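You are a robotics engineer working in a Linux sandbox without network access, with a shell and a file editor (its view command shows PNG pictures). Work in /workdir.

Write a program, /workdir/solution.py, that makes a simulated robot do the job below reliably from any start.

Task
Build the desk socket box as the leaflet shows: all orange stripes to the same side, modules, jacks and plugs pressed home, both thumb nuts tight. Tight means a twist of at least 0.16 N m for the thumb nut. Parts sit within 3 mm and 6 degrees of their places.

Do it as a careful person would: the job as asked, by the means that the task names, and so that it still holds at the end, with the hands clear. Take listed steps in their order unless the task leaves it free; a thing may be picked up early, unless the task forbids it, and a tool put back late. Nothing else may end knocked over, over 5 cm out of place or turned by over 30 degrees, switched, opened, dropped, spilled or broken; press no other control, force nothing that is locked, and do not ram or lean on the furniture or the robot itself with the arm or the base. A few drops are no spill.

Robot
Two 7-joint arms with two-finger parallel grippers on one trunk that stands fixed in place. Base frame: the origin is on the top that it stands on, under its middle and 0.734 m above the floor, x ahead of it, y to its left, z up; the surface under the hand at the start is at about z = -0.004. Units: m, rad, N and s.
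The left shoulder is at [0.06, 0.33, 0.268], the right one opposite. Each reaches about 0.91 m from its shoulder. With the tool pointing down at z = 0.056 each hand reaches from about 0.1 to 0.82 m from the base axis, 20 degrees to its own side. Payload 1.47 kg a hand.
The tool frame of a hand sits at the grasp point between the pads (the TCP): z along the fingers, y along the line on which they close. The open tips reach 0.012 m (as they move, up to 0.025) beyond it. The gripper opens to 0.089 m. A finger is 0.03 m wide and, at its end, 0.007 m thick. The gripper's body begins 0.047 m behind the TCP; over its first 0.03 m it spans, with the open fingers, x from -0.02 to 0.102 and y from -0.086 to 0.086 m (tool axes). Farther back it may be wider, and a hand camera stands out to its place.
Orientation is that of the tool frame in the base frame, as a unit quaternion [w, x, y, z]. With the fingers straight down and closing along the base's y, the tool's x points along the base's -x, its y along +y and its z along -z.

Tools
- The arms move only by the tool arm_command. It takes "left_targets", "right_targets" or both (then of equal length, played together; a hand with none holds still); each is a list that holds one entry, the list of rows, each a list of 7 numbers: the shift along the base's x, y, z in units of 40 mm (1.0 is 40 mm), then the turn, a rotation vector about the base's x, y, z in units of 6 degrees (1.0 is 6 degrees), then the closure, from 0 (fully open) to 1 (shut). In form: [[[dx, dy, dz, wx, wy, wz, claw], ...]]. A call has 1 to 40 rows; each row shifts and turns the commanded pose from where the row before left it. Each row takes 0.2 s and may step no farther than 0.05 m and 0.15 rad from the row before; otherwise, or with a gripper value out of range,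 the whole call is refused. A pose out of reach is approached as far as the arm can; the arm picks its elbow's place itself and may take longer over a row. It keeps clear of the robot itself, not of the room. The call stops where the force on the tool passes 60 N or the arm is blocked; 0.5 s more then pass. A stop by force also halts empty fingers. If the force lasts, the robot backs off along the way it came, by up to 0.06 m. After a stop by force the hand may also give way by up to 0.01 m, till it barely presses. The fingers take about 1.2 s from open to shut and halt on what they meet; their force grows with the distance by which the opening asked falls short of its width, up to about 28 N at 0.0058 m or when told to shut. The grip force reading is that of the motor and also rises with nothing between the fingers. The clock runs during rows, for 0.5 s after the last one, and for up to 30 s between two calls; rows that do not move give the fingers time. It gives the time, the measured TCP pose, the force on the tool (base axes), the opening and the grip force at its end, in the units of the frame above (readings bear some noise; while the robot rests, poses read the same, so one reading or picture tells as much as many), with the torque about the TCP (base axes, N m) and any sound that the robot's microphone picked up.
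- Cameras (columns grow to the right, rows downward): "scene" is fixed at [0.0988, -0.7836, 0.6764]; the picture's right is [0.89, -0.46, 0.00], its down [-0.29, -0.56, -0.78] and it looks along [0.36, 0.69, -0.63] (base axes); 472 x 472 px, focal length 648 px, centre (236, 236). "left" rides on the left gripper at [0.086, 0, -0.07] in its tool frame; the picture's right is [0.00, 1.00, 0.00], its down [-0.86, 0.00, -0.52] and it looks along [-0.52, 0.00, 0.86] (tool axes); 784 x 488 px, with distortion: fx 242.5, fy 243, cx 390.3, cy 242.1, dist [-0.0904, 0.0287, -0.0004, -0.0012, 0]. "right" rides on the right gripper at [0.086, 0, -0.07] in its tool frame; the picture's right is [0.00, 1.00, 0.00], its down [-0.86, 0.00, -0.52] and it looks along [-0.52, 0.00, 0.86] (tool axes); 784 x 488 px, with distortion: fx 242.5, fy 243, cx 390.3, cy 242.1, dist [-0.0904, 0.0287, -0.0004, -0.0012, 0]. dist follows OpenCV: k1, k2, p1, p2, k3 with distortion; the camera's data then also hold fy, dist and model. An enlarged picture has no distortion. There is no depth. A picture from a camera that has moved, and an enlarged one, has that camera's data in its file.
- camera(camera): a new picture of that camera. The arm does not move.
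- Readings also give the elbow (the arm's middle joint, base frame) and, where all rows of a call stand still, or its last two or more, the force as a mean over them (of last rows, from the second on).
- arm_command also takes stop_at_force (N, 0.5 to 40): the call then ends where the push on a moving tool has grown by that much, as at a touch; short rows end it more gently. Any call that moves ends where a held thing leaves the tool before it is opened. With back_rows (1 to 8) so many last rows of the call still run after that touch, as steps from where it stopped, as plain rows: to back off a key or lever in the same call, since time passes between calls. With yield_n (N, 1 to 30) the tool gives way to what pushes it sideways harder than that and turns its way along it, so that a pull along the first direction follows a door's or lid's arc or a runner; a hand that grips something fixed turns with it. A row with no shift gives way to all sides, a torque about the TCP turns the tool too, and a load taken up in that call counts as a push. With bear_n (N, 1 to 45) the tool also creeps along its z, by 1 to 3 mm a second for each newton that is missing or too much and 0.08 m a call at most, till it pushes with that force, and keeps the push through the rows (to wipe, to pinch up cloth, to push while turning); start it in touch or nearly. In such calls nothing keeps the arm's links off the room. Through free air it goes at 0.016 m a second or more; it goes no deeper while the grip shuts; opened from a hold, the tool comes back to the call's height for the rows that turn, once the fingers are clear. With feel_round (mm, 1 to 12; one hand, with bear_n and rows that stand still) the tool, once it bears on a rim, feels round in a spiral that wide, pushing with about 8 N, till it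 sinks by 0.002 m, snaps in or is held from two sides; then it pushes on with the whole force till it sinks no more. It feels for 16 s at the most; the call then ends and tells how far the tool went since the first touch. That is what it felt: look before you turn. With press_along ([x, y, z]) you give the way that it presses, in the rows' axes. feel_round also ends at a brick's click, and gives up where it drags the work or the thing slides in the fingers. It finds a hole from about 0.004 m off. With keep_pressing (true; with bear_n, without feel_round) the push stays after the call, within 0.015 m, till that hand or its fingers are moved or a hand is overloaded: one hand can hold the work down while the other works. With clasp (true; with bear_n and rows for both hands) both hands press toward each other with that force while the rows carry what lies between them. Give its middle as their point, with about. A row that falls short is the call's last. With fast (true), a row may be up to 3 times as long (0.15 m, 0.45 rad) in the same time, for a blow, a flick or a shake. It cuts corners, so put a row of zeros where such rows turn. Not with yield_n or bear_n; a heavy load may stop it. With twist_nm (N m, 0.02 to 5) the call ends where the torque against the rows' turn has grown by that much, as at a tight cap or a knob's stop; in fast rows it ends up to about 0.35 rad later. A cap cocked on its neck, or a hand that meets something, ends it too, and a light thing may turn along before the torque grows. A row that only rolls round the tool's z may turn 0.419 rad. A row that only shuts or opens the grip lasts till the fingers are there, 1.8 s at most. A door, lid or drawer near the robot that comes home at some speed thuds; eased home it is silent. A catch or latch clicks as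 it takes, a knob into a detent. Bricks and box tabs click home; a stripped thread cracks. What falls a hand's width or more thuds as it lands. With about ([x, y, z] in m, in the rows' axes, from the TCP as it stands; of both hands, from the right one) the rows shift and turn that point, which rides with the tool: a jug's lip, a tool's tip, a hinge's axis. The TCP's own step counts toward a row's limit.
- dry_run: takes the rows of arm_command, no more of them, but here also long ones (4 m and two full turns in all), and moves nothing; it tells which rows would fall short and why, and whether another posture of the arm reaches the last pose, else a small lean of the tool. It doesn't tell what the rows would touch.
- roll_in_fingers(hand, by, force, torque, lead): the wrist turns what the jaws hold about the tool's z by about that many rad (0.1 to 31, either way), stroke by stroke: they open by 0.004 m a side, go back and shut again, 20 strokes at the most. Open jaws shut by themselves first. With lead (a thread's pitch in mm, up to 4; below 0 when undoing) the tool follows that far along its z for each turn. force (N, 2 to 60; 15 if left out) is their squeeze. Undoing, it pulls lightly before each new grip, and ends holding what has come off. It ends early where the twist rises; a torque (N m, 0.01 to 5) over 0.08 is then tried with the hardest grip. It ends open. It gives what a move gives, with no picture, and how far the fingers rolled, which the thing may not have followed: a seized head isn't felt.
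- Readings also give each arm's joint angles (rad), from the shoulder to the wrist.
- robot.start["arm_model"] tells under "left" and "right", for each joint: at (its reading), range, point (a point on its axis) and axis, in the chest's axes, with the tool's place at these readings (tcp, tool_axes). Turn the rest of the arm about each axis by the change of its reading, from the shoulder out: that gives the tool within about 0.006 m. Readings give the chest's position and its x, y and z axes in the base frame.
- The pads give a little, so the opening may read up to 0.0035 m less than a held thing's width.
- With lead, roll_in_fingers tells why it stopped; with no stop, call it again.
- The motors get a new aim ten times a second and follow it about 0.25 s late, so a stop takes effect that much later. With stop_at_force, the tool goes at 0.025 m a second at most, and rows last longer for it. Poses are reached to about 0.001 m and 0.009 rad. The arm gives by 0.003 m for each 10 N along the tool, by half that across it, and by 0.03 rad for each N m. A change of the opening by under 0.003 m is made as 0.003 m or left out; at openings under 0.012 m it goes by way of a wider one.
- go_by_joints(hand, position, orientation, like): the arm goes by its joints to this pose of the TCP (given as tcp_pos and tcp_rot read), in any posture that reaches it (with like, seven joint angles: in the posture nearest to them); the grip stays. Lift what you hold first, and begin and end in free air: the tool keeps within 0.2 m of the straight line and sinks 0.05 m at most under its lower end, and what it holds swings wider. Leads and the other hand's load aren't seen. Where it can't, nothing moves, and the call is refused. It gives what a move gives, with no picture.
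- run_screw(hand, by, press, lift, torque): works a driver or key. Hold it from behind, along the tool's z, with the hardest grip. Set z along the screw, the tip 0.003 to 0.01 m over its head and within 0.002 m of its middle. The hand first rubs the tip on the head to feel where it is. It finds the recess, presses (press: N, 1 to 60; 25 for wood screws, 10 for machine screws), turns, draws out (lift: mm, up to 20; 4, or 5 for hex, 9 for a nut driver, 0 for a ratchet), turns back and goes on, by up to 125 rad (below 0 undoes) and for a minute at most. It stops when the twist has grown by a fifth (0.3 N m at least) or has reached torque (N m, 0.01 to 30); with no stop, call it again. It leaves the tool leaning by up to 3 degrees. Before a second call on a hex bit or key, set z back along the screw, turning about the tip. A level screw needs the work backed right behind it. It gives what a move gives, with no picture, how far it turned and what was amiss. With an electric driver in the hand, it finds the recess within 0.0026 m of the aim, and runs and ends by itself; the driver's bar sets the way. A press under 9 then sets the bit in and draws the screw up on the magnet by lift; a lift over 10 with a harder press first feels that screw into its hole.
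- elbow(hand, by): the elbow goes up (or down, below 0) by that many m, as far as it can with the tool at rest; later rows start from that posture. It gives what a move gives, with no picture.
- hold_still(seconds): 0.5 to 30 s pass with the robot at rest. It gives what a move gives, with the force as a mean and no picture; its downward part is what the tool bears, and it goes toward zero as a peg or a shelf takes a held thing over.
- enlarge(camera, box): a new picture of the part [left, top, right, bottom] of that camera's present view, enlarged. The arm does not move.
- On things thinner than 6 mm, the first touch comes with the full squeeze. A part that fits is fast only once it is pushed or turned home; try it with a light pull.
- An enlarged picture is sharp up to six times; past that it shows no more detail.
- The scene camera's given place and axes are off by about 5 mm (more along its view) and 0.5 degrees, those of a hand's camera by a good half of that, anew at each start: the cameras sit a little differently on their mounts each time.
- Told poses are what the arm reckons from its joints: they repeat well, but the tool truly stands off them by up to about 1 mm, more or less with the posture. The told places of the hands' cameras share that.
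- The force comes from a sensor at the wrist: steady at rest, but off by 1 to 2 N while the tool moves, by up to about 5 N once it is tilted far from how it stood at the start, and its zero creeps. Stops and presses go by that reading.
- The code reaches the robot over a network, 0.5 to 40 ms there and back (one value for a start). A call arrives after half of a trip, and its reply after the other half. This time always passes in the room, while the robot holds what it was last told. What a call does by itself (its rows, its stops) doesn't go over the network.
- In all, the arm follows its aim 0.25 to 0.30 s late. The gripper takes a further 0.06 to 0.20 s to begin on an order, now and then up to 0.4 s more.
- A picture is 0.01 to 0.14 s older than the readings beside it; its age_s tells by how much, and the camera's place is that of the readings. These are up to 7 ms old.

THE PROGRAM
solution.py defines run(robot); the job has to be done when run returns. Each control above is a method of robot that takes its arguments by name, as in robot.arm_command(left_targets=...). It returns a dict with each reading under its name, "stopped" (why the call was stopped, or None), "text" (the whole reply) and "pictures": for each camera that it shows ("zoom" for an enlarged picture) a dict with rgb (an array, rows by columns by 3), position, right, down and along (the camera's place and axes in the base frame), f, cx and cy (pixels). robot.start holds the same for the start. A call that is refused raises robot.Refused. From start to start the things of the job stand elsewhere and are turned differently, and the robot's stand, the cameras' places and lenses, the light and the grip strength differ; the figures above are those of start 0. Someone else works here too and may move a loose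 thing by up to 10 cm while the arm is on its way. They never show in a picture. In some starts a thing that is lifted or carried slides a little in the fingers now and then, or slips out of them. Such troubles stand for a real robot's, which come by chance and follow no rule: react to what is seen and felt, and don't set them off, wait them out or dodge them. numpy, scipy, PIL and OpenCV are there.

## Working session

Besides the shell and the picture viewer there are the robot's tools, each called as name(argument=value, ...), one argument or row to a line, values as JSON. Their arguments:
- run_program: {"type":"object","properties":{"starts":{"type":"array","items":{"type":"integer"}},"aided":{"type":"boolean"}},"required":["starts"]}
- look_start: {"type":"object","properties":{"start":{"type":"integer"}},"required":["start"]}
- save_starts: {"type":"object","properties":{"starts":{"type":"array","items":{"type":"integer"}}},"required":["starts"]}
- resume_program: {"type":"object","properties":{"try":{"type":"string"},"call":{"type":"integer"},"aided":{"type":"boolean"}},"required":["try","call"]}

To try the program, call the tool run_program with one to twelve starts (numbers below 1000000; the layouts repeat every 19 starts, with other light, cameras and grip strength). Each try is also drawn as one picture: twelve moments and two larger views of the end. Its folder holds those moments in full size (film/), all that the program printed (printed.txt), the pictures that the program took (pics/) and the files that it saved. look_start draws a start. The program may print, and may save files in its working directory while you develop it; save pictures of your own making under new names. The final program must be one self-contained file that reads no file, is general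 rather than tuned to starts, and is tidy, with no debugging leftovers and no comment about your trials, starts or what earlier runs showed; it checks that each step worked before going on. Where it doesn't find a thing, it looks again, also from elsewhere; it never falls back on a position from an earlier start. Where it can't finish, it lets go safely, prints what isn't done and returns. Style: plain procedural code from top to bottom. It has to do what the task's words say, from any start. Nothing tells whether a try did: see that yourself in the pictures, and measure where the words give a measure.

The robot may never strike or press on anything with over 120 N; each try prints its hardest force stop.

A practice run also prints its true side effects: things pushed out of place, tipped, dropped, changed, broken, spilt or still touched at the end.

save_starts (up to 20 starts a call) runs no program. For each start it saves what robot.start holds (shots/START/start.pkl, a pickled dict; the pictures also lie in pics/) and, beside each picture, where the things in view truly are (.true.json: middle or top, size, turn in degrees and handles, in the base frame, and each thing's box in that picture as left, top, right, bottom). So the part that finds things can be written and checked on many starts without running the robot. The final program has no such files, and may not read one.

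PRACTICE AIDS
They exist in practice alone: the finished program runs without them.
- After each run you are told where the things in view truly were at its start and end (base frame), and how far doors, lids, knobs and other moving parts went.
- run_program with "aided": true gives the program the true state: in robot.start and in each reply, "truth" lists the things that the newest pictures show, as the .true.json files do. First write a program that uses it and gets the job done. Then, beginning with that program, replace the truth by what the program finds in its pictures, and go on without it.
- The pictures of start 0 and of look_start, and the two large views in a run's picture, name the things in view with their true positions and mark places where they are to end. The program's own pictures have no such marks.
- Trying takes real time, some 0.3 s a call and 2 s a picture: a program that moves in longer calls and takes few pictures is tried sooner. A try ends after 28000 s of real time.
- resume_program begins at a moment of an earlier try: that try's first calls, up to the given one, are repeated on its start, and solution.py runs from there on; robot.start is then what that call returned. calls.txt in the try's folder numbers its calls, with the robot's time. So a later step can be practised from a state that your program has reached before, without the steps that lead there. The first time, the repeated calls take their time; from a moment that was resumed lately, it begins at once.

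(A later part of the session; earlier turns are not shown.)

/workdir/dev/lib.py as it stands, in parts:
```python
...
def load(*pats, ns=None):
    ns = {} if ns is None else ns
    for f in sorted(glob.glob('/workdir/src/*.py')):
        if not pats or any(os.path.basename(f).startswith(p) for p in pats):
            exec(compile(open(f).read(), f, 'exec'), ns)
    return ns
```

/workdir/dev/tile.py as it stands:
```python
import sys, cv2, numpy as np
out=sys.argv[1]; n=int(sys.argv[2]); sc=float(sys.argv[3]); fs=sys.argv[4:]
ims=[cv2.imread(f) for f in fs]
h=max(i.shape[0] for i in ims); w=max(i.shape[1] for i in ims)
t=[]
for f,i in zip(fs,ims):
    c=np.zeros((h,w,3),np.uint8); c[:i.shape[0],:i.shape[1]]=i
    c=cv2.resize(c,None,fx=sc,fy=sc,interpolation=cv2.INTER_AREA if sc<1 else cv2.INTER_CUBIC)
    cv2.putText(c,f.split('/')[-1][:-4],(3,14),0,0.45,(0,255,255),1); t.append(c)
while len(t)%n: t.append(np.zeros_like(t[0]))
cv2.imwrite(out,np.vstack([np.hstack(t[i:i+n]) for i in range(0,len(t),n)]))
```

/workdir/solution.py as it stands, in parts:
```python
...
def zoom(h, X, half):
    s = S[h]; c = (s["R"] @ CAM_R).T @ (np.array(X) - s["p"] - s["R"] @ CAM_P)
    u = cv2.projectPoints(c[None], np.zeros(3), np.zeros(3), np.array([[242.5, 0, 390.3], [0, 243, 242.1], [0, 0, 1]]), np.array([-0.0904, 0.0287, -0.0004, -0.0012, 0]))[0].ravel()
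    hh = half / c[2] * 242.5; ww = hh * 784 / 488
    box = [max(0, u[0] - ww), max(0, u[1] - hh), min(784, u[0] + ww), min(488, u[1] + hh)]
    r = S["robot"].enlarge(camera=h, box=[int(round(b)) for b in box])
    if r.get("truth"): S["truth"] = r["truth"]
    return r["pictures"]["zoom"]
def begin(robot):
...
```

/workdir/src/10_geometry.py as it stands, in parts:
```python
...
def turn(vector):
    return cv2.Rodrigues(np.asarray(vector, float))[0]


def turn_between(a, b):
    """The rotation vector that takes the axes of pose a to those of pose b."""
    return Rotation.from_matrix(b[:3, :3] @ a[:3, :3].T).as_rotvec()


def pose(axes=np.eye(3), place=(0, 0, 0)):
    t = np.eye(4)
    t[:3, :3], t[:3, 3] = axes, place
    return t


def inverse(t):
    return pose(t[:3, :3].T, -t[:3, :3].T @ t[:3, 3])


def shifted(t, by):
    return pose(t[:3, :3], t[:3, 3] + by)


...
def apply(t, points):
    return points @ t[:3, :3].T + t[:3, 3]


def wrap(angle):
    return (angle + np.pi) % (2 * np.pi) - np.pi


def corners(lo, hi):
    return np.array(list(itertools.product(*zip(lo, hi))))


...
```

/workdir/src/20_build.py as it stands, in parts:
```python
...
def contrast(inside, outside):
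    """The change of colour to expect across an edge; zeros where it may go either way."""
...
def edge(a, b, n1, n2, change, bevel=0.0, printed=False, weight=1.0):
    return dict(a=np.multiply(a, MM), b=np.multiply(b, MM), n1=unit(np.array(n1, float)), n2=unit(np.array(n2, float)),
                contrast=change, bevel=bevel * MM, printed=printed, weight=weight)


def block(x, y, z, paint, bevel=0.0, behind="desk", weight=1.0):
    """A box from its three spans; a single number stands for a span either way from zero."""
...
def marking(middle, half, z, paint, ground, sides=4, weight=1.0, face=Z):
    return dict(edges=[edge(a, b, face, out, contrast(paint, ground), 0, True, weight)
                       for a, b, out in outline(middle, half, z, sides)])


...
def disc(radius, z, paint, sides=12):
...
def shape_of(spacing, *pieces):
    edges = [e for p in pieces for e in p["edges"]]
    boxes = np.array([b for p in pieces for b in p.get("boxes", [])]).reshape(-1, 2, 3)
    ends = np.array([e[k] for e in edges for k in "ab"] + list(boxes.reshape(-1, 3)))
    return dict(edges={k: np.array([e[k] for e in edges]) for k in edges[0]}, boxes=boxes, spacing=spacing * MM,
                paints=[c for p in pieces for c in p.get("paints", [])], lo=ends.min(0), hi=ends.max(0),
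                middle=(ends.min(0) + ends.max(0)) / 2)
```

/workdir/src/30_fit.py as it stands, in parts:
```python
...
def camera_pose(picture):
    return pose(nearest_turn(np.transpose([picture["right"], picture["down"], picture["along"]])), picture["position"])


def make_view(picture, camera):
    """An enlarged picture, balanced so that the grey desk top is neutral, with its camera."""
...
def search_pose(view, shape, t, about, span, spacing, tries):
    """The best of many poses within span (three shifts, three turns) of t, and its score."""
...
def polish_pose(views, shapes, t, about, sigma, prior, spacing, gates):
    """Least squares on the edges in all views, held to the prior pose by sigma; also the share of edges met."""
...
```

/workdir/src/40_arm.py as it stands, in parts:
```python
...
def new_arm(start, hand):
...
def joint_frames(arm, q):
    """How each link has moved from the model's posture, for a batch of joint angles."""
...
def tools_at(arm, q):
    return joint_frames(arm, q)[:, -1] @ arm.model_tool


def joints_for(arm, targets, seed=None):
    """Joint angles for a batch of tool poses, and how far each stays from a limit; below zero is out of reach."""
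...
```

View /workdir/v/a.png

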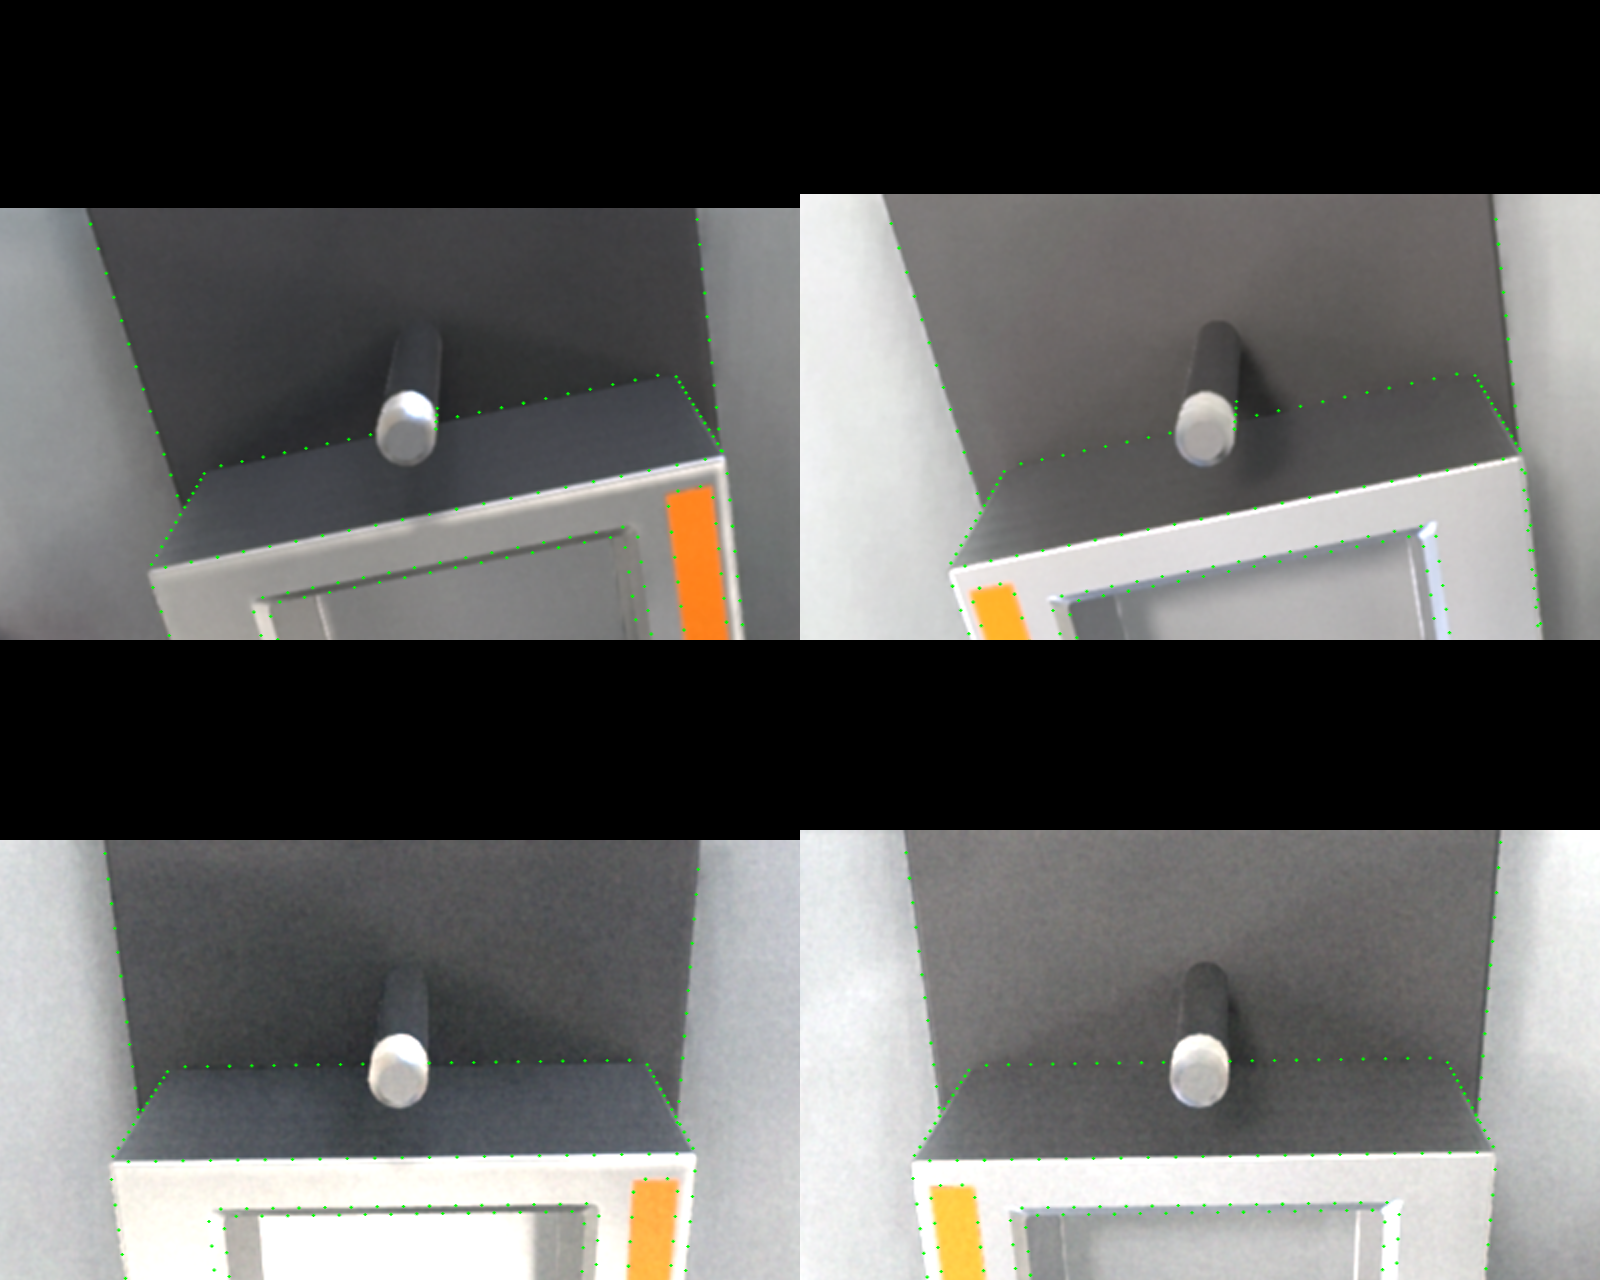

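```bash
cd /workdir
cat > src/25_parts.py <<'E'
# ---------------------------------------------------------------- the kit

PITCH, DECK, FLOOR, STUD = 48.0, 45.5, 5.0, 158.6  # housing: bay to bay, top face, top of the foot plate, middle to stud


def module_shape(paint, *face):
    return shape_of(4, block(20.3, 20.3, (0, 24), "black", 0.3, weight=0.7), block(22.5, 22.5, (24, 32), paint, 0.8),
                    marking((0, -19.2), (20, 2), 32, "orange", paint, weight=1.5), *face)


def socket_shape(paint):
    return module_shape(paint, *[opening((x, 2), 2.3, 32, 1.1, "hole", paint, 8) for x in (-9.5, 9.5)])


def outlet_shape(paint):
    return module_shape(paint, *[opening((x, 2), (7.5, 8.3), 32, 1, "hole", paint) for x in (-10.5, 10.5)])


def jack_shape(paint):
    return shape_of(2, block(7.35, 8.15, (0, 15), paint, 0.4), block(8.45, 9.5, (15, 24), paint, 0.7))


def plug_shape(paint, x, y, top):
    return shape_of(3, block(x, y, (19, top), paint, 2.5), *[block((p - 2, p + 2), 2, (0, 20), "steel", 2, weight=0.5) for p in (-9.5, 9.5)])


def housing_shape():
    bays = [opening(((i - 2.5) * PITCH, 0), 20.85, DECK, 1.45, "steel", "steel", weight=0.7) for i in range(6)]
    studs = [block((x - 3, x + 3), 3, (FLOOR, 54), "black", 3, "black", 0.2) for x in (-STUD, STUD)]
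    return shape_of(8, block(186, 38, (0, FLOOR), "black", weight=0.7), block(148.1, 32.9, (FLOOR, DECK), "steel", 0.4, weight=0.7),
                    marking((0, -28.5), (145.1, 2.5), DECK, "orange", "steel", weight=1.5), *bays, *studs)


SHAPES = {
    "housing": housing_shape(),
    "switch module": module_shape("white", block(9, (-9, 16), (32, 34.8), "red", 0.8, "white")),
    "white socket module": socket_shape("white"),
    "red socket module": socket_shape("red"),
    "charging module": module_shape("black", opening((0, 8), (6.25, 2.55), 32, 1, "hole", "black"), opening((0, -4), (4.3, 1.55), 32, 1, "hole", "black")),
    "data module": outlet_shape("grey"),
    "phone module": outlet_shape("blue"),
    **{paint + " jack": jack_shape(paint) for paint in ("yellow", "green", "purple", "red")},
    "end cap": shape_of(4, block((-9.9, 23.9), 32.9, (0, 40), "black", 0.3), marking((0, 0), 3.5, 40, "hole", "black", 12, 2)),
    "thumb nut": shape_of(3, disc(12, (0, 14), "brass"), marking((0, 0), 3, 14, "hole", "brass", 12)),
    "charger": plug_shape("white", 18, 12.9, 61),
    "adaptor": plug_shape("black", 19.8, 14.8, 69),
    "stick light": shape_of(2, block(10, 5, (12, 47), "green", 1.5), block(7, 3.3, (46, 48), "white", 0.4, "green"), block(6, 2.25, (0, 12), "steel", weight=0.5)),
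}
E
cat > src/45_clear.py <<'E'
# ---------------------------------------------------------------- keeping clear

def tip_of(opening):
    """How far the finger tips reach beyond the TCP."""
    return np.sqrt(0.055 ** 2 - (opening / 2 - 0.00895) ** 2) - 0.03004


def hand_balls(opening):
    """Middles and radii of balls that cover a hand, in its tool frame."""
    tip, half = tip_of(opening) / MM, opening / 2 / MM
    side = [(x, half + 3.5, tip - z, 3.5) for x in np.linspace(-12.5, 12.5, 7) for z in (3.5, 8)]
    side += [(x, half + 6.5, tip - z, 6.5) for x in (-9.5, 0, 9.5) for z in (16.5, 24, 32, 40)]
    side += [(0, half + 12, tip - 47, 13), (0, half + 26, tip - 61, 15), (0, half / 2 + 30.5, tip / 2 - 76, 15)]
    side += [(2, 28, -71, 24), (0, 17, -105, 36), (-38, 10, -95, 20)]
    middle = [(2, 0, -71, 24), (88, 0, -78, 21), (66, 0, -95, 13), (46, 0, -108, 14), (0, 0, -140, 42), (0, 0, -175, 43)]
    balls = np.vstack([side, np.multiply(side, (1, -1, 1, 1)), middle]) * MM
    return balls[:, :3], balls[:, 3]


def hand_screens(opening):
    """Boxes of the fingers and the gripper's body, which hide things from its camera."""
    tip, half = tip_of(opening), opening / 2
    side = np.array([[(-0.016, half, tip - 0.012), (0.016, half + 0.007, tip)],
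                     [(-0.016, half, tip - 0.045), (0.016, half + 0.013, tip - 0.010)],
                     [(-0.016, half + 0.003, tip - 0.080), (0.016, half + 0.040, tip - 0.040)]])
    return np.vstack([side, np.sort(side * (1, -1, 1), 1), [[(-0.025, -0.055, -0.09), (0.027, 0.055, -0.046)]]])


def link_balls(arm, q):
    link, middle, radius = arm.balls
    frames = joint_frames(arm, q)[:, link]
    return np.einsum("nbij,bj->nbi", frames[..., :3, :3], middle) + frames[..., :3, 3], radius


def box_at(place, half):
    return np.array([np.subtract(place, half), np.add(place, half)])


def fixtures():
    """The robot's own mast and the feet of its arms: pose, box and the margin round it."""
    mast = pose(turn(-Y * 0.24), (0, 0, 0.1))
    feet = [(np.eye(4), box_at((0.06, y, 0), (0.085, 0.085, 0.012)), 3 * MM) for y in (-0.33, 0.33)]
    return feet + [(np.eye(4), box_at((0, 0, 0), (0.005, 0.005, 0.02)), 0.052), (mast, box_at((0, 0, 0.4), (0, 0, 0.4)), 0.035),
                   (np.eye(4), box_at((-0.02, 0, 0.088), (0.1, 0.027, 0.014)), 7 * MM)]


def obstacles(cell, arm, ignore=()):
    """Everything that this arm has to keep off, as pose, box and margin."""
    found = fixtures() + [(np.eye(4), box_at((0, 0, cell.desk - 1), (2, 2, 1)), 0.8 * MM)]
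    for thing in cell.things:
        if thing.pose is not None and not any(thing is other for other in (arm.held, *ignore)):
            found += [(thing.pose, box, thing.margin) for box in thing.shape["boxes"]]
    for other in cell.arms:
        found.append((np.eye(4), box_at(other.shoulder * (1, 1, 0.5), (0, 0, 0.135)), 0.08))
        if other is not arm:
            links, radii = link_balls(other, other.q[None])
            hand = [(apply(other.tool, np.array([0.02, 0, z])), 0.11) for z in (-0.05, -0.15)]
            found += [(np.eye(4), box_at(middle, 0), radius + 0.03) for middle, radius in [*zip(links[0], radii), *hand]]
    return found


def gaps(middles, radii, boxes):
    """For each of a batch of sets of balls, the least gap to the boxes; capped at five centimetres."""
    least = np.full(len(middles), 0.05)
    lo, hi = middles.min(1) - radii.max(), middles.max(1) + radii.max()
    for t, box, margin in boxes:
        middle, half = apply(t, box.mean(0)), (box[1] - box[0]) / 2
        reach = np.abs(t[:3, :3]) @ half + margin + least[:, None]
        near = ((lo < middle + reach) & (hi > middle - reach)).all(1)
        if near.any():
            out = np.abs((middles[near] - middle) @ t[:3, :3]) - half
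            gap = np.linalg.norm(np.maximum(out, 0), axis=2) + np.minimum(out.max(2), 0) - radii - margin
            least[near] = np.minimum(least[near], gap.min(1))
    return least


def spread_over(tools, points):
    return np.einsum("nij,bj->nbi", tools[:, :3, :3], points) + tools[:, None, :3, 3]


def hand_gaps(tools, opening, boxes):
    middles, radii = hand_balls(opening)
    return gaps(spread_over(tools, middles), radii, boxes)


def arm_gaps(arm, q, boxes):
    """The gaps of the forearm and the wrist; the upper arm can't meet anything."""
    middles, radii = link_balls(arm, q)
    return gaps(middles[:, 8:], radii[8:], boxes)


def hull_points(shape):
    return np.vstack([corners(*box) for box in shape["boxes"]])


def load_gaps(tools, shape, in_hand, boxes):
    hull = np.vstack([list(itertools.product(*np.linspace(*box, 3).T)) for box in shape["boxes"]])
    return gaps(spread_over(tools, apply(in_hand, hull)), np.zeros(len(hull)), boxes)
E
cat > src/50_motion.py <<'E'
# ---------------------------------------------------------------- moving

DOWN = np.diag([-1.0, 1.0, -1.0])


class Setback(Exception):
    """A step didn't go as planned."""


def note(cell, reply):
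    """Takes over the readings of a reply."""
    for arm in cell.arms:
        read = {key[len(arm.hand) + 1:]: np.array(value) for key, value in reply.items() if key.startswith(arm.hand + "_")}
        arm.tool = pose(Rotation.from_quat(np.roll(read["tcp_rot"], -1)).as_matrix(), read["tcp_pos"])
        arm.q, arm.force, arm.moment, arm.width = read["joint angles"], read["force"], read["moment"], float(read["gripper_width"])
    log(reply)  # dev
    return reply


def rows_through(start, poses, opening, stride):
    """Rows for straight lines through the poses, in steps of at most stride."""
    rows = []
    for a, b in zip([start, *poses], poses):
        shift, spin = b[:3, 3] - a[:3, 3], turn_between(a, b)
        count = int(max(np.linalg.norm(shift) / stride, np.linalg.norm(spin) / 0.145)) + 1
        rows += [[*(shift / count / 0.04), *(spin / count / (6 * DEG)), claw_for(opening)]] * count
    return [[float(v) for v in row] for row in rows]


def claw_for(opening):
    return float(np.clip(1 - opening / WIDEST, 0, 1))


def command(cell, arm, rows, **options):
    for first in range(0, len(rows), 40):
        reply = note(cell, cell.robot.arm_command(**{arm.hand + "_targets": [rows[first:first + 40]]}, **options))
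        if reply["stopped"]:
            break
    return reply


def stay(cell, arm, count, **options):
    return command(cell, arm, [[0.0] * 6 + [claw_for(arm.opening)]] * count, **options)


def set_opening(cell, arm, opening):
    if abs(opening - arm.opening) > 1e-4:
        arm.opening = opening
        stay(cell, arm, 1)


def glide(cell, arm, *poses, stride=0.045, **options):
    return command(cell, arm, rows_through(arm.tool, poses, arm.opening, stride), **options)


def off_by(a, b):
    """A distance between two poses, in which a radian counts as ten centimetres."""
    return np.linalg.norm(a[:3, 3] - b[:3, 3]) + 0.1 * np.linalg.norm(turn_between(a, b))


def present_joints(arm):
    """The joint angles of the tool's present pose in the elbow-up posture."""
    q = joints_for(arm, arm.tool[None])[0][0]
    q[6] = arm.q[6] + wrap(q[6] - arm.q[6])
    return q


def way_at_level(arm, stops, joints, level):
    """Poses and joint angles of a way that rises to a level, crosses by even turns of the joints and sinks again."""
    raised = np.array([shifted(t, Z * (level - t[2, 3])) for t in stops])
    high, slack = joints_for(arm, raised, joints)
    if slack.min() <= -1:
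        return None
    across = np.vstack([np.linspace(a, b, int(np.abs(b - a).max() / 0.05) + 2) for a, b in zip(high, high[1:])])
    tools = tools_at(arm, across)
    tools[:, 2, 3], tools[0], tools[-1] = level, raised[0], raised[-1]
    tools = np.vstack([np.linspace(stops[0], raised[0], 8), tools, np.linspace(raised[-1], stops[-1], 8)])
    return tools, np.vstack([np.linspace(joints[0], high[0], 8), across, np.linspace(high[-1], joints[-1], 8)])


def clear_way(cell, arm, target, q, opening):
    """The lowest way to the target on which the arm and its load keep clear, as a list of poses."""
    boxes, here = obstacles(cell, arm), present_joints(arm)
    middle = pose(DOWN, arm.shoulder * (1, 1, 0) + (0.3, -0.1 * arm.side, 0.2))
    rest = joints_for(arm, middle[None])[0][0]
    rest[6] = (here[6] + q[6]) / 2
    rises = (0, 0.02, 0.045, 0.08, 0.12, 0.17, 0.23, 0.3)
    for detour, rise in itertools.product((False, True), rises):
        joints = np.array([here, rest, q] if detour else [here, q])
        stops = [arm.tool, *tools_at(arm, joints[1:-1]), target]
        way = way_at_level(arm, stops, joints, max(arm.tool[2, 3], target[2, 3]) + rise)
        if way is None:
            continue
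        tools, angles = way
        angles, slack = joints_for(arm, tools, angles)
        gap = np.minimum(np.min([hand_gaps(tools, w, boxes) for w in {arm.width, opening}], 0), arm_gaps(arm, angles, boxes))
        if arm.held:
            gap = np.minimum(gap, load_gaps(tools, arm.held.shape, arm.in_hand, boxes))
        travel = np.cumsum([0] + [off_by(a, b) for a, b in zip(tools, tools[1:])])
        need = np.minimum(0.015, np.minimum(gap[0] + 0.1 * travel, gap[-1] + 0.1 * (travel[-1] - travel)) - 2 * MM)
        if (gap >= need).all() and slack.min() > min(0.03, slack[0] - 0.02, slack[-1] - 0.02):
            return [tools[7], *thinned(tools[7:-7]), target]
    raise Setback("found no clear way for the %s arm" % arm.hand)


def thinned(tools):
    """As few of these close poses as the length of a row allows."""
    kept = [tools[0]]
    for t, after in zip(tools[1:], tools[2:]):
        if np.linalg.norm(after[:3, 3] - kept[-1][:3, 3]) > 0.044 or np.linalg.norm(turn_between(kept[-1], after)) > 0.144:
            kept.append(t)
    return kept[1:] + [tools[-1]]


def travel(cell, arm, target, opening=None):
    """Takes the tool to a pose in free air; empty fingers change their opening on the way."""
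    q, slack = joints_for(arm, target[None])
    if slack[0] < 0:
        raise Setback("a pose is out of the %s arm's reach" % arm.hand)
    opening = arm.opening if opening is None else opening
    way = clear_way(cell, arm, target, q[0], arm.width if arm.held else opening)
    arm.opening = opening
    reply = glide(cell, arm, *way)
    log("travel", arm.hand, "planned", q[0], "got", arm.q, "off", off_by(arm.tool, target))  # dev
    if reply["stopped"] or off_by(arm.tool, target) > 6 * MM:
        raise Setback("the %s arm didn't arrive: %s" % (arm.hand, reply["stopped"]))
E
cat > src/55_look.py <<'E'
# ---------------------------------------------------------------- the hand cameras

def enlarged(cell, arm, box):
    picture = cell.robot.enlarge(camera=arm.hand, box=[int(round(v)) for v in box])["pictures"]["zoom"]
    tool = camera_pose(picture) @ inverse(arm.told_camera)
    view = make_view(picture, tool @ arm.camera)
    view.update(tool=tool, screens=[(tool, hand_screens(arm.width))])
    keep(cell, arm, picture, view)  # dev
    return view


def view_of(cell, arm, points):
    """An enlarged picture that shows these points, as far as the camera sees them."""
    lens = arm.lens
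    seen = apply(inverse(arm.tool @ arm.camera), points)
    seen[:, 2] = np.maximum(seen[:, 2], 0.5 * np.linalg.norm(seen[:, :2], axis=1))
    matrix = np.array([[lens["f"], 0, lens["cx"]], [0, lens["fy"], lens["cy"]], [0, 0, 1]], float)
    pixels = cv2.projectPoints(seen, np.zeros(3), np.zeros(3), matrix, np.array(lens["dist"], float))[0][:, 0]
    size = np.array(lens["rgb"].shape[1::-1])
    lo, hi = np.clip([pixels.min(0), pixels.max(0)], 0, size)
    half = size / 2 * np.clip(((hi - lo) / size).max(), 1 / 6, 0.75)
    middle = np.clip((lo + hi) / 2, half, size - half)
    return enlarged(cell, arm, [*(middle - half), *(middle + half)])


def finger_shape(opening):
    """The edges of the finger tips that a hand's own camera sees."""
    tip, dark, edges = tip_of(opening) / MM, contrast("black", "desk"), []
    for s in (-1, 1):
        y = s * opening / 2 / MM
        edges += [edge((-11, y - 0.1 * s, tip - 1.2), (11, y - 0.1 * s, tip - 1.2), -s * Y, Z, dark, 0, True),
                  edge((-14.1, y - 0.1 * s, tip - 4), (-14.1, y - 0.1 * s, tip - 34), -s * Y, -X, dark, 0, True),
                  edge((16, y + 7 * s, tip - 5), (16, y + 7 * s, tip - 18), X, s * Y, dark, 0, True),
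                  edge((15.1, y + 2.6 * s, tip - 1), (15.1, y + 6.2 * s, tip - 1), X, Z, dark, 0, True, 3)]
    return shape_of(2, dict(edges=edges))


def calibrate(cell, arm):
    """Finds how the camera truly sits on the hand, from pictures of the fingers; the share of their edges found."""
    views, shapes = [], []
    for opening in (0.027, 0.058, 0.085):
        set_opening(cell, arm, opening)
        shapes.append(finger_shape(arm.width))
        views.append(view_of(cell, arm, apply(arm.tool, corners(shapes[-1]["lo"] - 6 * MM, shapes[-1]["hi"] + 6 * MM))))
        views[-1].update(camera=arm.told_camera, screens=[])
    t, origin = np.eye(4), np.zeros(3)
    for span in ((5, 5, 5, 0, 0, 0), (2, 2, 2, 10, 10, 10)):
        t, _ = search_pose(views[1], shapes[1], t, origin, np.array(span) * MM, 2 * MM, 4000)
    t, share = polish_pose(views, shapes, t, origin, np.array([4, 4, 4, 8, 8, 8]) * MM, np.eye(4), 2 * MM, np.array([1, 0.7, 0.5, 0.3, 0.2]) * MM)
    arm.camera = inverse(t) @ arm.told_camera
    log("calibrated", arm.hand, t[:3, 3] / MM, turn_between(np.eye(4), t) / DEG, share)  # dev
    return share


def new_cell(robot):
    start = robot.start
    cell = Record(robot=robot, arms=[new_arm(start, hand) for hand in ("left", "right")], things=[], desk=0.0)
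    note(cell, start)
    for arm in cell.arms:
        arm.lens = start["pictures"][arm.hand]
        arm.camera = arm.told_camera = inverse(arm.tool) @ camera_pose(arm.lens)
    return cell
E
cat > dev/devlog.py <<'E'
import pickle, time, traceback
np.set_printoptions(suppress=True, precision=3, linewidth=200)
DEV = dict(n=0, t=0.0, views=[], truth={}, out=None)
def log(*a):
    if DEV["out"] is None: DEV["out"] = open("log.txt", "a", buffering=1)
    if len(a) == 1 and isinstance(a[0], dict):
        r = a[0]; DEV["t"] = r["time"]; DEV["reply"] = r; DEV["n"] += 1
        for t in r.get("truth") or []: DEV["truth"][(t["name"], tuple(t["centre"]))] = t
        skip = ("time", "left_", "right_", "chest", "left joints", "right joints", "truth", "arm_model")
        extra = [l for l in r["text"].split("\n") if l.strip() and not l.startswith(skip)]
        if extra and DEV["n"] > 1: print("%6.1f   >>" % DEV["t"], " | ".join(extra)[:500], file=DEV["out"])
        return
    print("%6.1f" % DEV["t"], *[round(float(v), 4) if isinstance(v, (float, np.floating)) else v for v in a], file=DEV["out"])
def keep(cell, arm, picture, view):
    n = len(DEV["views"]); view["n"] = n
    DEV["views"].append(n)
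    meta = dict(hand=arm.hand, t=DEV["t"], width=arm.width, q=arm.q, tool=view["tool"], camera=view["camera"], told=arm.told_camera, desk=cell.desk,
                picture={k: v for k, v in picture.items() if k != "rgb"}, things=[(t.name, t.pose) for t in cell.things])
    with open("views.pkl", "ab") as f: pickle.dump(meta, f)
    log("  picture", n + 1, arm.hand)
E
cat > dev/build.py <<'E'
"""build.py [experiment.py] -> dev build with logging; build.py final -> tidy solution.py"""
import glob, sys
final = sys.argv[1:] == ["final"]
parts = [open(f).read().rstrip("\n") for f in sorted(glob.glob("/workdir/src/*.py"))]
if final:
    parts = ["\n".join(l for l in p.split("\n") if not l.endswith("# dev")) for p in parts]
else:
    parts.insert(1, open("/workdir/dev/devlog.py").read())
    parts += [open(f).read() for f in sys.argv[1:]]
open("/workdir/solution.py", "w").write("\n\n\n".join(parts) + "\n")
E
python3 - <<'E'
import pickle
st=pickle.load(open('/workdir/shots/3/start.pkl','rb'))
print({k:v for k,v in st['pictures']['left'].items() if k!='rgb'})
print(st['text'][:1200])
D=pickle.load(open('/workdir/runs/010_start8/data.pkl','rb'))
print({k:v for k,v in D[0]['pic'].items() if k!='rgb'})
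print({k:v for k,v in D[3]['pic'].items() if k!='rgb'})
E
```

```text
{'position': array([0.2633, 0.4004, 0.3984]), 'right': array([ 1.e-04,  1.e+00, -8.e-04]), 'down': array([8.552e-01, 3.000e-04, 5.183e-01]), 'along': array([ 5.183e-01, -6.000e-04, -8.552e-01]), 'f': 242.5, 'cx': 390.3, 'cy': 242.1, 'fy': 243.0, 'dist': array([-0.0904,  0.0287, -0.0004, -0.0012,  0.    ]), 'model': 'radial', 'age_s': 0.041}
time: 0.0
left_tcp_pos: [0.3489, 0.4006, 0.3282]
left_tcp_rot: [0.0, 0.0, 1.0, 0.0]
left_force: [0.0, 0.0, 0.0]
left_moment: [0.0, 0.0, 0.0]
left_gripper_width: 0.0888
left_grip_force: 0.1
left_joint angles: [-0.805, -0.689, 0.393, 2.297, 0.246, 1.497, 2.627]
left_elbow: [-0.0292, 0.209, 0.5249]
right_tcp_pos: [0.4628, -0.0079, 0.2881]
right_tcp_rot: [0.0, 0.0, 1.0, 0.0]
right_force: [0.0, 0.0, 0.0]
right_moment: [0.0, 0.0, 0.0]
right_gripper_width: 0.0888
right_grip_force: 0.1
right_joint angles: [0.485, 0.129, 0.202, 1.716, -0.026, 1.299, -2.447]
right_elbow: [0.1332, -0.2789, 0.552]
chest position: [0.0, -0.0002, 0.268]
chest axes: [[1.0, 0.0, 0.0], [0.0, 1.0, 0.0], [0.0, 0.0, 1.0]]
{'position': array([0.2007, 0.1858, 0.2304]), 'right': array([ 1.    , -0.0034, -0.0042]), 'down': array([-7.000e-04, -8.558e-01,  5.174e-01]), 'along': array([-0.0053, -0.5174, -0.8557]), 'f': 1033.3, 'cx': 866.6, 'cy': -118.9, 'age_s': 0.019}
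{'position': array([0.2007, 0.1858, 0.2303]), 'right': array([ 1.    , -0.0034, -0.0043]), 'down': array([-7.000e-04, -8.557e-01,  5.175e-01]), 'along': array([-0.0054, -0.5175, -0.8557]), 'f': 1079.5, 'cx': 392.4, 'cy': -57.4, 'age_s': 0.02}
```

```bash
cd /workdir; cat >> src/55_look.py <<'E'


def strain(slack, gap):
    """What it costs to come near a joint's limit or an obstacle; without end beyond them."""
    cost = 3 * np.clip(1 - slack / 0.45, 0, None) ** 2 + 3 * np.clip(1 - gap / (8 * MM), 0, None) ** 2
    return np.where((slack > 0.06) & (gap > 0), cost, np.inf)


def effort(arm, q):
    return 0.15 * np.abs(q - present_joints(arm)).max(-1)


def vantages(cell, points, distance, arms):
    """Arms and tool poses for a look at these points from above, the best first."""
    middle, found = points.mean(0), []
    angles = list(itertools.product(np.arange(0, 360, 20) * DEG, np.array([(0, 13), (0, 30), (-25, 25), (-40, 30)]) * DEG))
    for arm in arms:
        axes = np.array([turn(Z * yaw) @ DOWN @ turn(Y * lean) for yaw, (lean, _) in angles])
        rays = np.array([r @ (-np.sin(off), 0, np.cos(off)) for r, (_, (_, off)) in zip(axes, angles)])
        eyes = middle - distance * rays
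        tools = np.array([pose(r, eye - r @ arm.camera[:3, 3]) for r, eye in zip(axes, eyes)])
        q, slack = joints_for(arm, tools)
        boxes = obstacles(cell, arm)
        gap = np.minimum(hand_gaps(tools, arm.width, boxes), arm_gaps(arm, q, boxes)) - 0.012
        cost = strain(slack, gap) + effort(arm, q) + np.array([abs(lean) + off for _, (lean, off) in angles])
        found += [(c, arm, tool) for c, tool in zip(cost, tools) if np.isfinite(c)]
    return [(arm, tool) for _, arm, tool in sorted(found, key=lambda f: f[0])]


def park(cell, arm):
    """Takes an arm out of the other's way."""
    spot = pose(turn(Z * -0.4 * arm.side) @ DOWN, (0.22, 0.63 * arm.side, 0.3))
    if np.linalg.norm(arm.tool[:3, 3] - spot[:3, 3]) > 0.02:
        axes = [turn(Z * yaw) @ DOWN for yaw in np.arange(0, 360, 30) * DEG]
        spots = np.array([pose(r, spot[:3, 3]) for r in axes])
        q, slack = joints_for(arm, spots)
        travel(cell, arm, spots[np.argmin(strain(slack, 1) + effort(arm, q))])


def other_of(cell, arm):
    return cell.arms[cell.arms[0] is arm]
E
cat > dev/e_survey.py <<'E'
def run(robot):
    cell = new_cell(robot); log(robot.start)
    wall = Record(name="wall", pose=pose(turn(Y * 0.45), (0.49, 0, 0)), shape=dict(boxes=[box_at((0.1, 0, 0.13), (0.1, 0.45, 0.17))]), margin=0.005)
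    low = Record(name="low", pose=np.eye(4), shape=dict(boxes=[box_at((0.3, 0, 0), (0.5, 0.8, 0.07))]), margin=0.005)
    cell.things = [wall, low]
    def attempt(f, *a):
        try: return f(*a)
        except (Setback, robot.Refused): log(traceback.format_exc())
    for arm in cell.arms: attempt(park, cell, arm)
    for arm in cell.arms:
        for n, (x, y) in enumerate(((0.3, 0.58), (0.45, 0.3), (0.22, 0.15), (0.42, 0.0))):
            pts = corners((x - 0.17, y * arm.side - 0.17, 0), (x + 0.17, y * arm.side + 0.17, 0))
            v = vantages(cell, pts, 0.42, [arm])
            if not v: log("no vantage"); continue
            attempt(travel, cell, arm, v[0][1])
            if n == 0: calibrate(cell, arm)
            enlarged(cell, arm, [150, 0, 634, 301])
            note(cell, robot.hold_still(seconds=0.5))
        if arm.hand == "left":
            attempt(travel, cell, arm, pose(turn(Z * 0.3) @ DOWN @ turn(-Y * 0.75), (0.3, 0.05, 0.3)))
            enlarged(cell, arm, [170, 0, 614, 276])
        attempt(park, cell, arm)
    pickle.dump(DEV["truth"], open("truth.pkl", "wb"))
E
python3 dev/build.py dev/e_survey.py; cat > dev/fake.py <<'E'
"""Kinematic stand-in for the robot: catches coding slips before a real try."""
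import sys, pickle, os, numpy as np
ns={}; exec(compile(open('/workdir/solution.py').read(),'solution.py','exec'),ns); globals().update({k:v for k,v in ns.items() if k[0]!='_'})
class Fake:
    class Refused(Exception): pass
    def __init__(s,n):
        s.start=pickle.load(open(f'/workdir/shots/{n}/start.pkl','rb')); s.c=Record(arms=[new_arm(s.start,h) for h in('left','right')]); note(s.c,s.start); s.t=0
        s.K={a.hand:inverse(a.tool)@camera_pose(s.start['pictures'][a.hand]) for a in s.c.arms}
    def reply(s):
        r=dict(stopped=None,text='',time=s.t)
        for a in s.c.arms:
            h=a.hand; r.update({h+'_tcp_pos':a.tool[:3,3],h+'_tcp_rot':np.roll(Rotation.from_matrix(a.tool[:3,:3]).as_quat(),1),h+'_force':[0,0,0],h+'_moment':[0,0,0],h+'_gripper_width':a.width,h+'_joint angles':a.q})
        return r
    def arm_command(s,**k):
        for a in s.c.arms:
            for r in k.get(a.hand+'_targets',[[]])[0]:
                r=np.array(r); assert np.linalg.norm(r[:3])*.04<=.05 and np.linalg.norm(r[3:6])*6*DEG<=.15
                a.tool=pose(turn(r[3:6]*6*DEG)@a.tool[:3,:3],a.tool[:3,3]+r[:3]*.04); a.width=WIDEST*(1-r[6]); s.t+=.2
            a.q=joints_for(a,a.tool[None])[0][0]
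        return s.reply()
    def hold_still(s,seconds): return s.reply()
    def enlarge(s,camera,box):
        a=[a for a in s.c.arms if a.hand==camera][0]; c=a.tool@s.K[camera]; k=784/(box[2]-box[0])
        return dict(pictures=dict(zoom=dict(rgb=np.full((488,784,3),100,np.uint8),position=c[:3,3],right=c[:3,0],down=c[:3,1],along=c[:3,2],f=242*k,cx=(390-box[0])*k,cy=(242-box[1])*k)))
os.makedirs('/tmp/fake',exist_ok=True); os.chdir('/tmp/fake'); os.system('rm -f log.txt views.pkl')
for n in sys.argv[1:]: log('START',n); run(Fake(int(n)))
E
time python3 dev/fake.py $(seq 0 18); grep -c . /tmp/fake/log.txt; grep -E "START|Setback:|no vant" /tmp/fake/log.txt | tr '\n' ' '; head -40 /tmp/fake/log.txt | cut -c1-200
```

```text
589
   0.0 START 0   43.8 START 1   40.0 START 2   52.2 START 3   42.2 START 4   40.8 START 5   42.2 START 6   53.4 START 7   51.2 START 8   49.0 START 9   43.4 START 10   37.2 START 11   41.2 START 12   42.6 START 13   50.4 START 14   35.6 START 15   39.6 START 16   45.2 START 17   47.6 START 18    0.0 START 0
   7.0 travel left planned [-1.08  -0.474  0.     2.284 -0.     1.332 -1.08 ] got [-1.08  -0.474  0.     2.284 -0.     1.332 -1.08 ] off 0.0
   9.4 travel right planned [-1.08  -0.474  0.     2.284  0.     1.332  2.585] got [-1.08  -0.474  0.     2.284  0.     1.332  2.585] off 0.0
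  10.4 travel left planned [-0.787 -0.426  0.     2.136 -0.     1.432 -0.787] got [-0.787 -0.426  0.     2.136 -0.     1.432 -0.787] off 0.0
  10.6   picture 1 left
  10.8   picture 2 left
  11.0   picture 3 left
  11.0 calibrated left [0. 0. 0.] [0. 0. 0.] 0.0
  11.0   picture 4 left
  13.2 travel left planned [ 0.075 -0.266  0.     1.999 -0.     1.409  0.075] got [ 0.075 -0.266  0.     1.999 -0.     1.409  0.075] off 0.0
  13.2   picture 5 left
  15.2 travel left planned [ 0.817 -0.794  0.     2.372 -0.     1.563  0.817] got [ 0.817 -0.794  0.     2.372 -0.     1.563  0.817] off 0.0
  15.2   picture 6 left
  17.2 travel left planned [ 0.724  0.038  0.     1.678 -0.     1.425  1.422] got [ 0.724  0.038  0.     1.678 -0.     1.425  1.422] off 0.0
  17.2   picture 7 left
  23.2 travel left planned [ 1.292 -0.451  0.     2.414 -0.785  1.302 -1.282] got [ 1.292 -0.451  0.     2.414 -0.785  1.302 -1.282] off 0.0
  23.2   picture 8 left
  28.4 travel left planned [-1.08  -0.474  0.     2.284 -0.     1.331 -0.557] got [-1.08  -0.474  0.     2.284 -0.     1.331 -0.557] off 0.0
  30.0 travel right planned [-0.82  -0.464  0.     2.163  0.     1.442  2.322] got [-0.82  -0.464  0.     2.163  0.     1.442  2.322] off 0.0
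  30.2   picture 9 right
  30.4   picture 10 right
  30.6   picture 11 right
  30.6 calibrated right [0. 0. 0.] [0. 0. 0.] 0.0
  30.6   picture 12 right
  34.6 travel right planned [ 0.058 -0.293  0.     2.022  0.     1.413  1.455] got [ 0.058 -0.293  0.     2.022  0.     1.413  1.455] off 0.0
  34.6   picture 13 right
  36.6 travel right planned [ 0.814 -0.814  0.     2.38   0.     1.576  1.512] got [ 0.814 -0.814  0.     2.38   0.     1.576  1.512] off 0.0
  36.6   picture 14 right
  38.6 travel right planned [0.729 0.02  0.    1.697 0.    1.424 2.126] got [0.729 0.02  0.    1.697 0.    1.424 2.126] off 0.0
  38.6   picture 15 right
  43.8 travel right planned [-1.08  -0.474  0.     2.284  0.     1.332  2.585] got [-1.08  -0.474  0.     2.284  0.     1.332  2.585] off 0.0
  43.8 START 1
   6.0 travel left planned [-1.081 -0.474  0.     2.284 -0.     1.332 -2.128] got [-1.081 -0.474  0.     2.284 -0.     1.332 -2.128] off 0.0
  13.4 travel right planned [-1.081 -0.474  0.     2.284  0.     1.332 -1.081] got [-1.081 -0.474  0.     2.284  0.     1.332 -1.081] off 0.0
  14.4 travel left planned [-0.785 -0.464  0.     2.165 -0.     1.441 -2.181] got [-0.785 -0.464  0.     2.165 -0.     1.441 -2.181] off 0.0
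  14.6   picture 16 left
  14.8   picture 17 left
  15.0   picture 18 left
  15.0 calibrated left [0. 0. 0.] [0. 0. 0.] 0.0
  15.0   picture 19 left
real	0m12.088s
user	0m15.592s
sys	0m0.361s
```

run_program(
  starts=[0,3],
  aided=true,
)

```text
start 0: the program ran to its end; ended at 68 s after 42 calls; force stops 0; side effects: none; picture: runs/011_start0/film.png
truly, at the start (base frame, m): socket housing middle [0.222, -0.149, 0.023], turned -180.0 degrees; end cap middle [0.263, -0.271, 0.016], turned -37.0 degrees; end cap middle [0.339, -0.355, 0.016], turned -75.0 degrees; switch module middle [0.415, 0.382, 0.014], turned -27.0 degrees; socket module middle [0.306, -0.054, 0.012], turned 153.0 degrees; socket module middle [0.376, 0.233, 0.012], turned -103.0 degrees; charging module middle [0.319, 0.301, 0.012], turned 0.0 degrees; phone module middle [0.376, 0.042, 0.012], turned 166.0 degrees; network jack middle [0.275, 0.09, 0.004], turned 135.0 degrees; network jack middle [0.401, 0.297, 0.004], turned -26.0 degrees; network jack middle [0.586, -0.327, 0.004], turned -118.0 degrees; network jack middle [0.439, -0.149, 0.004], turned 30.0 degrees; tablet charger middle [0.456, -0.203, 0.009], turned 84.0 degrees; power adaptor middle [0.383, -0.042, 0.011], turned 16.0 degrees; stick light middle [0.43, -0.43, 0.035], turned -98.0 degrees; thumb nut middle [0.299, 0.154, 0.003], turned 39.0 degrees
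truly, at the end (base frame, m): socket housing middle [0.222, -0.149, 0.023], turned -180.0 degrees; end cap middle [0.263, -0.271, 0.016], turned -37.0 degrees; end cap middle [0.339, -0.355, 0.016], turned -75.0 degrees; switch module middle [0.415, 0.382, 0.014], turned -27.0 degrees; socket module middle [0.306, -0.054, 0.012], turned 153.0 degrees; socket module middle [0.376, 0.233, 0.012], turned -103.0 degrees; charging module middle [0.319, 0.301, 0.012], turned 0.0 degrees; data module middle [0.181, 0.298, 0.012], turned 69.0 degrees; phone module middle [0.376, 0.042, 0.012], turned 166.0 degrees; network jack middle [0.275, 0.09, 0.004], turned 135.0 degrees; network jack middle [0.401, 0.297, 0.004], turned -26.0 degrees; network jack middle [0.586, -0.327, 0.004], turned -118.0 degrees; network jack middle [0.439, -0.149, 0.004], turned 30.0 degrees; tablet charger middle [0.456, -0.203, 0.009], turned 84.0 degrees; power adaptor middle [0.383, -0.042, 0.011], turned 16.0 degrees; stick light middle [0.43, -0.43, 0.035], turned -98.0 degrees

start 3: the program ran to its end; ended at 65 s after 42 calls; force stops 0; side effects: none; picture: runs/011_start3/film.png
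truly, at the start (base frame, m): socket housing middle [0.325, 0.111, 0.021], turned -103.0 degrees; end cap middle [0.09, -0.016, 0.014], turned -25.0 degrees; end cap middle [0.288, -0.308, 0.014], turned -79.0 degrees; switch module middle [0.357, 0.688, 0.012], turned 175.0 degrees; socket module middle [0.185, 0.373, 0.01], turned 103.0 degrees; socket module middle [0.453, 0.357, 0.01], turned 134.0 degrees; charging module middle [0.433, 0.138, 0.01], turned 126.0 degrees; data module middle [0.29, 0.613, 0.01], turned -120.0 degrees; phone module middle [0.227, 0.248, 0.01], turned 132.0 degrees; network jack middle [0.401, 0.431, 0.002], turned -14.0 degrees; network jack middle [0.29, 0.465, 0.002], turned -28.0 degrees; network jack middle [0.428, -0.18, 0.002], turned -179.0 degrees; network jack middle [0.483, 0.202, 0.002], turned 155.0 degrees; tablet charger middle [0.214, -0.254, 0.007], turned -3.0 degrees; power adaptor middle [0.133, -0.168, 0.009], turned -155.0 degrees; stick light middle [0.347, -0.208, 0.033], turned -106.0 degrees
truly, at the end (base frame, m): socket housing middle [0.325, 0.111, 0.021], turned -103.0 degrees; end cap middle [0.09, -0.016, 0.014], turned -25.0 degrees; end cap middle [0.288, -0.308, 0.014], turned -79.0 degrees; switch module middle [0.357, 0.688, 0.012], turned 175.0 degrees; socket module middle [0.185, 0.373, 0.01], turned 103.0 degrees; socket module middle [0.453, 0.357, 0.01], turned 134.0 degrees; charging module middle [0.433, 0.138, 0.01], turned 126.0 degrees; data module middle [0.29, 0.613, 0.01], turned -120.0 degrees; phone module middle [0.227, 0.248, 0.01], turned 132.0 degrees; network jack middle [0.401, 0.431, 0.002], turned -14.0 degrees; network jack middle [0.29, 0.465, 0.002], turned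 -28.0 degrees; network jack middle [0.428, -0.18, 0.002], turned -179.0 degrees; network jack middle [0.483, 0.202, 0.002], turned 155.0 degrees; tablet charger middle [0.214, -0.254, 0.007], turned -3.0 degrees; power adaptor middle [0.133, -0.168, 0.009], turned -155.0 degrees; stick light middle [0.347, -0.208, 0.033], turned -106.0 degrees
```

```bash
cd /workdir; grep -v picture runs/011_start0/log.txt | cut -c1-220 | head -50; grep -E "calib|Setb" runs/011_start3/log.txt;  python3 dev/tile.py v/a.png 3 0.7 runs/011_start3/pics/0{02,04,05,06,07,08,12,13,14,15}_zoom.png runs/011_start0/pics/0{08,14}_zoom.png
```

```text
   7.6 travel left planned [-1.08  -0.474  0.     2.284 -0.     1.332 -1.08 ] got [-0.497 -0.545 -0.459  2.281 -0.239  1.363 -0.85 ] off 0.0013
  10.7 travel right planned [-1.08  -0.474  0.     2.284  0.     1.332  2.585] got [-1.388 -0.496  0.244  2.286  0.119  1.335  2.47 ] off 0.0012
  12.3 travel left planned [-0.787 -0.426  0.     2.136 -0.     1.432 -0.787] got [-0.405 -0.45  -0.298  2.135 -0.129  1.443 -0.653] off 0.0012
  16.9 calibrated left [ 1.042 -0.713 -1.774] [0.11  0.196 0.042] 0.983
  20.9 travel left planned [ 0.074 -0.263  0.     1.991 -0.     1.414  0.074] got [-0.127 -0.267  0.173  1.988  0.045  1.419  0.031] off 0.0007
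  24.6 travel left planned [ 0.813 -0.792  0.     2.365 -0.     1.568  0.813] got [ 0.119 -0.899  0.401  2.347  0.312  1.648  0.401] off 0.0005
  28.1 travel left planned [ 0.722  0.037  0.     1.673 -0.     1.431  1.42 ] got [-0.244  0.073  1.007  1.669 -0.063  1.438  1.463] off 0.0011
  35.8 travel left planned [ 1.292 -0.451  0.     2.414 -0.785  1.302 -1.282] got [ 0.504 -0.595  0.642  2.45  -0.449  1.082 -1.557] off 0.0012
  41.7 travel left planned [-1.08  -0.474  0.     2.284 -0.     1.331 -0.557] got [-0.691 -0.508 -0.309  2.285 -0.157  1.342 -0.403] off 0.0013
  43.9 travel right planned [-0.82  -0.464  0.     2.163  0.     1.442  2.322] got [-1.203 -0.49   0.293  2.162  0.133  1.454  2.187] off 0.0012
  48.4 calibrated right [ 3.292  1.401 -0.937] [-0.279  0.023  0.128] 1.0
  54.2 travel right planned [ 0.052 -0.308  0.     2.032  0.     1.418  1.797] got [-0.716 -0.391  0.621  2.019  0.22   1.45   1.587] off 0.0014
  57.9 travel right planned [ 0.8   -0.817  0.     2.378  0.     1.58   1.498] got [-0.103 -0.997  0.48   2.351  0.407  1.721  0.934] off 0.0014
  61.4 travel right planned [0.725 0.011 0.    1.705 0.    1.425 2.121] got [-1.014 -0.361  1.494  1.686  0.365  1.497  1.838] off 0.0011
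  68.1 travel right planned [-1.08  -0.474  0.     2.284  0.     1.332  2.585] got [-1.716 -0.559  0.501  2.279  0.258  1.37   2.335] off 0.001
  15.3 calibrated left [ 2.535 -0.452 -2.475] [-0.298  0.047 -0.053] 1.0
  47.3 calibrated right [ 0.451 -0.552  0.942] [-0.137 -0.038 -0.056] 0.9843[ WARN:0@0.007] global loadsave.cpp:275 findDecoder imread_('runs/011_start3/pics/002_zoom.png'): can't open/read file: check file path/integrity
[ WARN:0@0.008] global loadsave.cpp:275 findDecoder imread_('runs/011_start3/pics/004_zoom.png'): can't open/read file: check file path/integrity
[ WARN:0@0.008] global loadsave.cpp:275 findDecoder imread_('runs/011_start3/pics/005_zoom.png'): can't open/read file: check file path/integrity
[ WARN:0@0.021] global loadsave.cpp:275 findDecoder imread_('runs/011_start3/pics/007_zoom.png'): can't open/read file: check file path/integrity
[ WARN:0@0.021] global loadsave.cpp:275 findDecoder imread_('runs/011_start3/pics/008_zoom.png'): can't open/read file: check file path/integrity
[ WARN:0@0.033] global loadsave.cpp:275 findDecoder imread_('runs/011_start3/pics/013_zoom.png'): can't open/read file: check file path/integrity
[ WARN:0@0.033] global loadsave.cpp:275 findDecoder imread_('runs/011_start3/pics/014_zoom.png'): can't open/read file: check file path/integrity
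[ WARN:0@0.033] global loadsave.cpp:275 findDecoder imread_('runs/011_start3/pics/015_zoom.png'): can't open/read file: check file path/integrity
[ WARN:0@0.033] global loadsave.cpp:275 findDecoder imread_('runs/011_start0/pics/008_zoom.png'): can't open/read file: check file path/integrity
[ WARN:0@0.033] global loadsave.cpp:275 findDecoder imread_('runs/011_start0/pics/014_zoom.png'): can't open/read file: check file path/integrity
Traceback (most recent call last):
  File "/workdir/dev/tile.py", line 4, in <module>
    h=max(i.shape[0] for i in ims); w=max(i.shape[1] for i in ims)
  File "/workdir/dev/tile.py", line 4, in <genexpr>
    h=max(i.shape[0] for i in ims); w=max(i.shape[1] for i in ims)
          ^^^^^^^
AttributeError: 'NoneType' object has no attribute 'shape'
```

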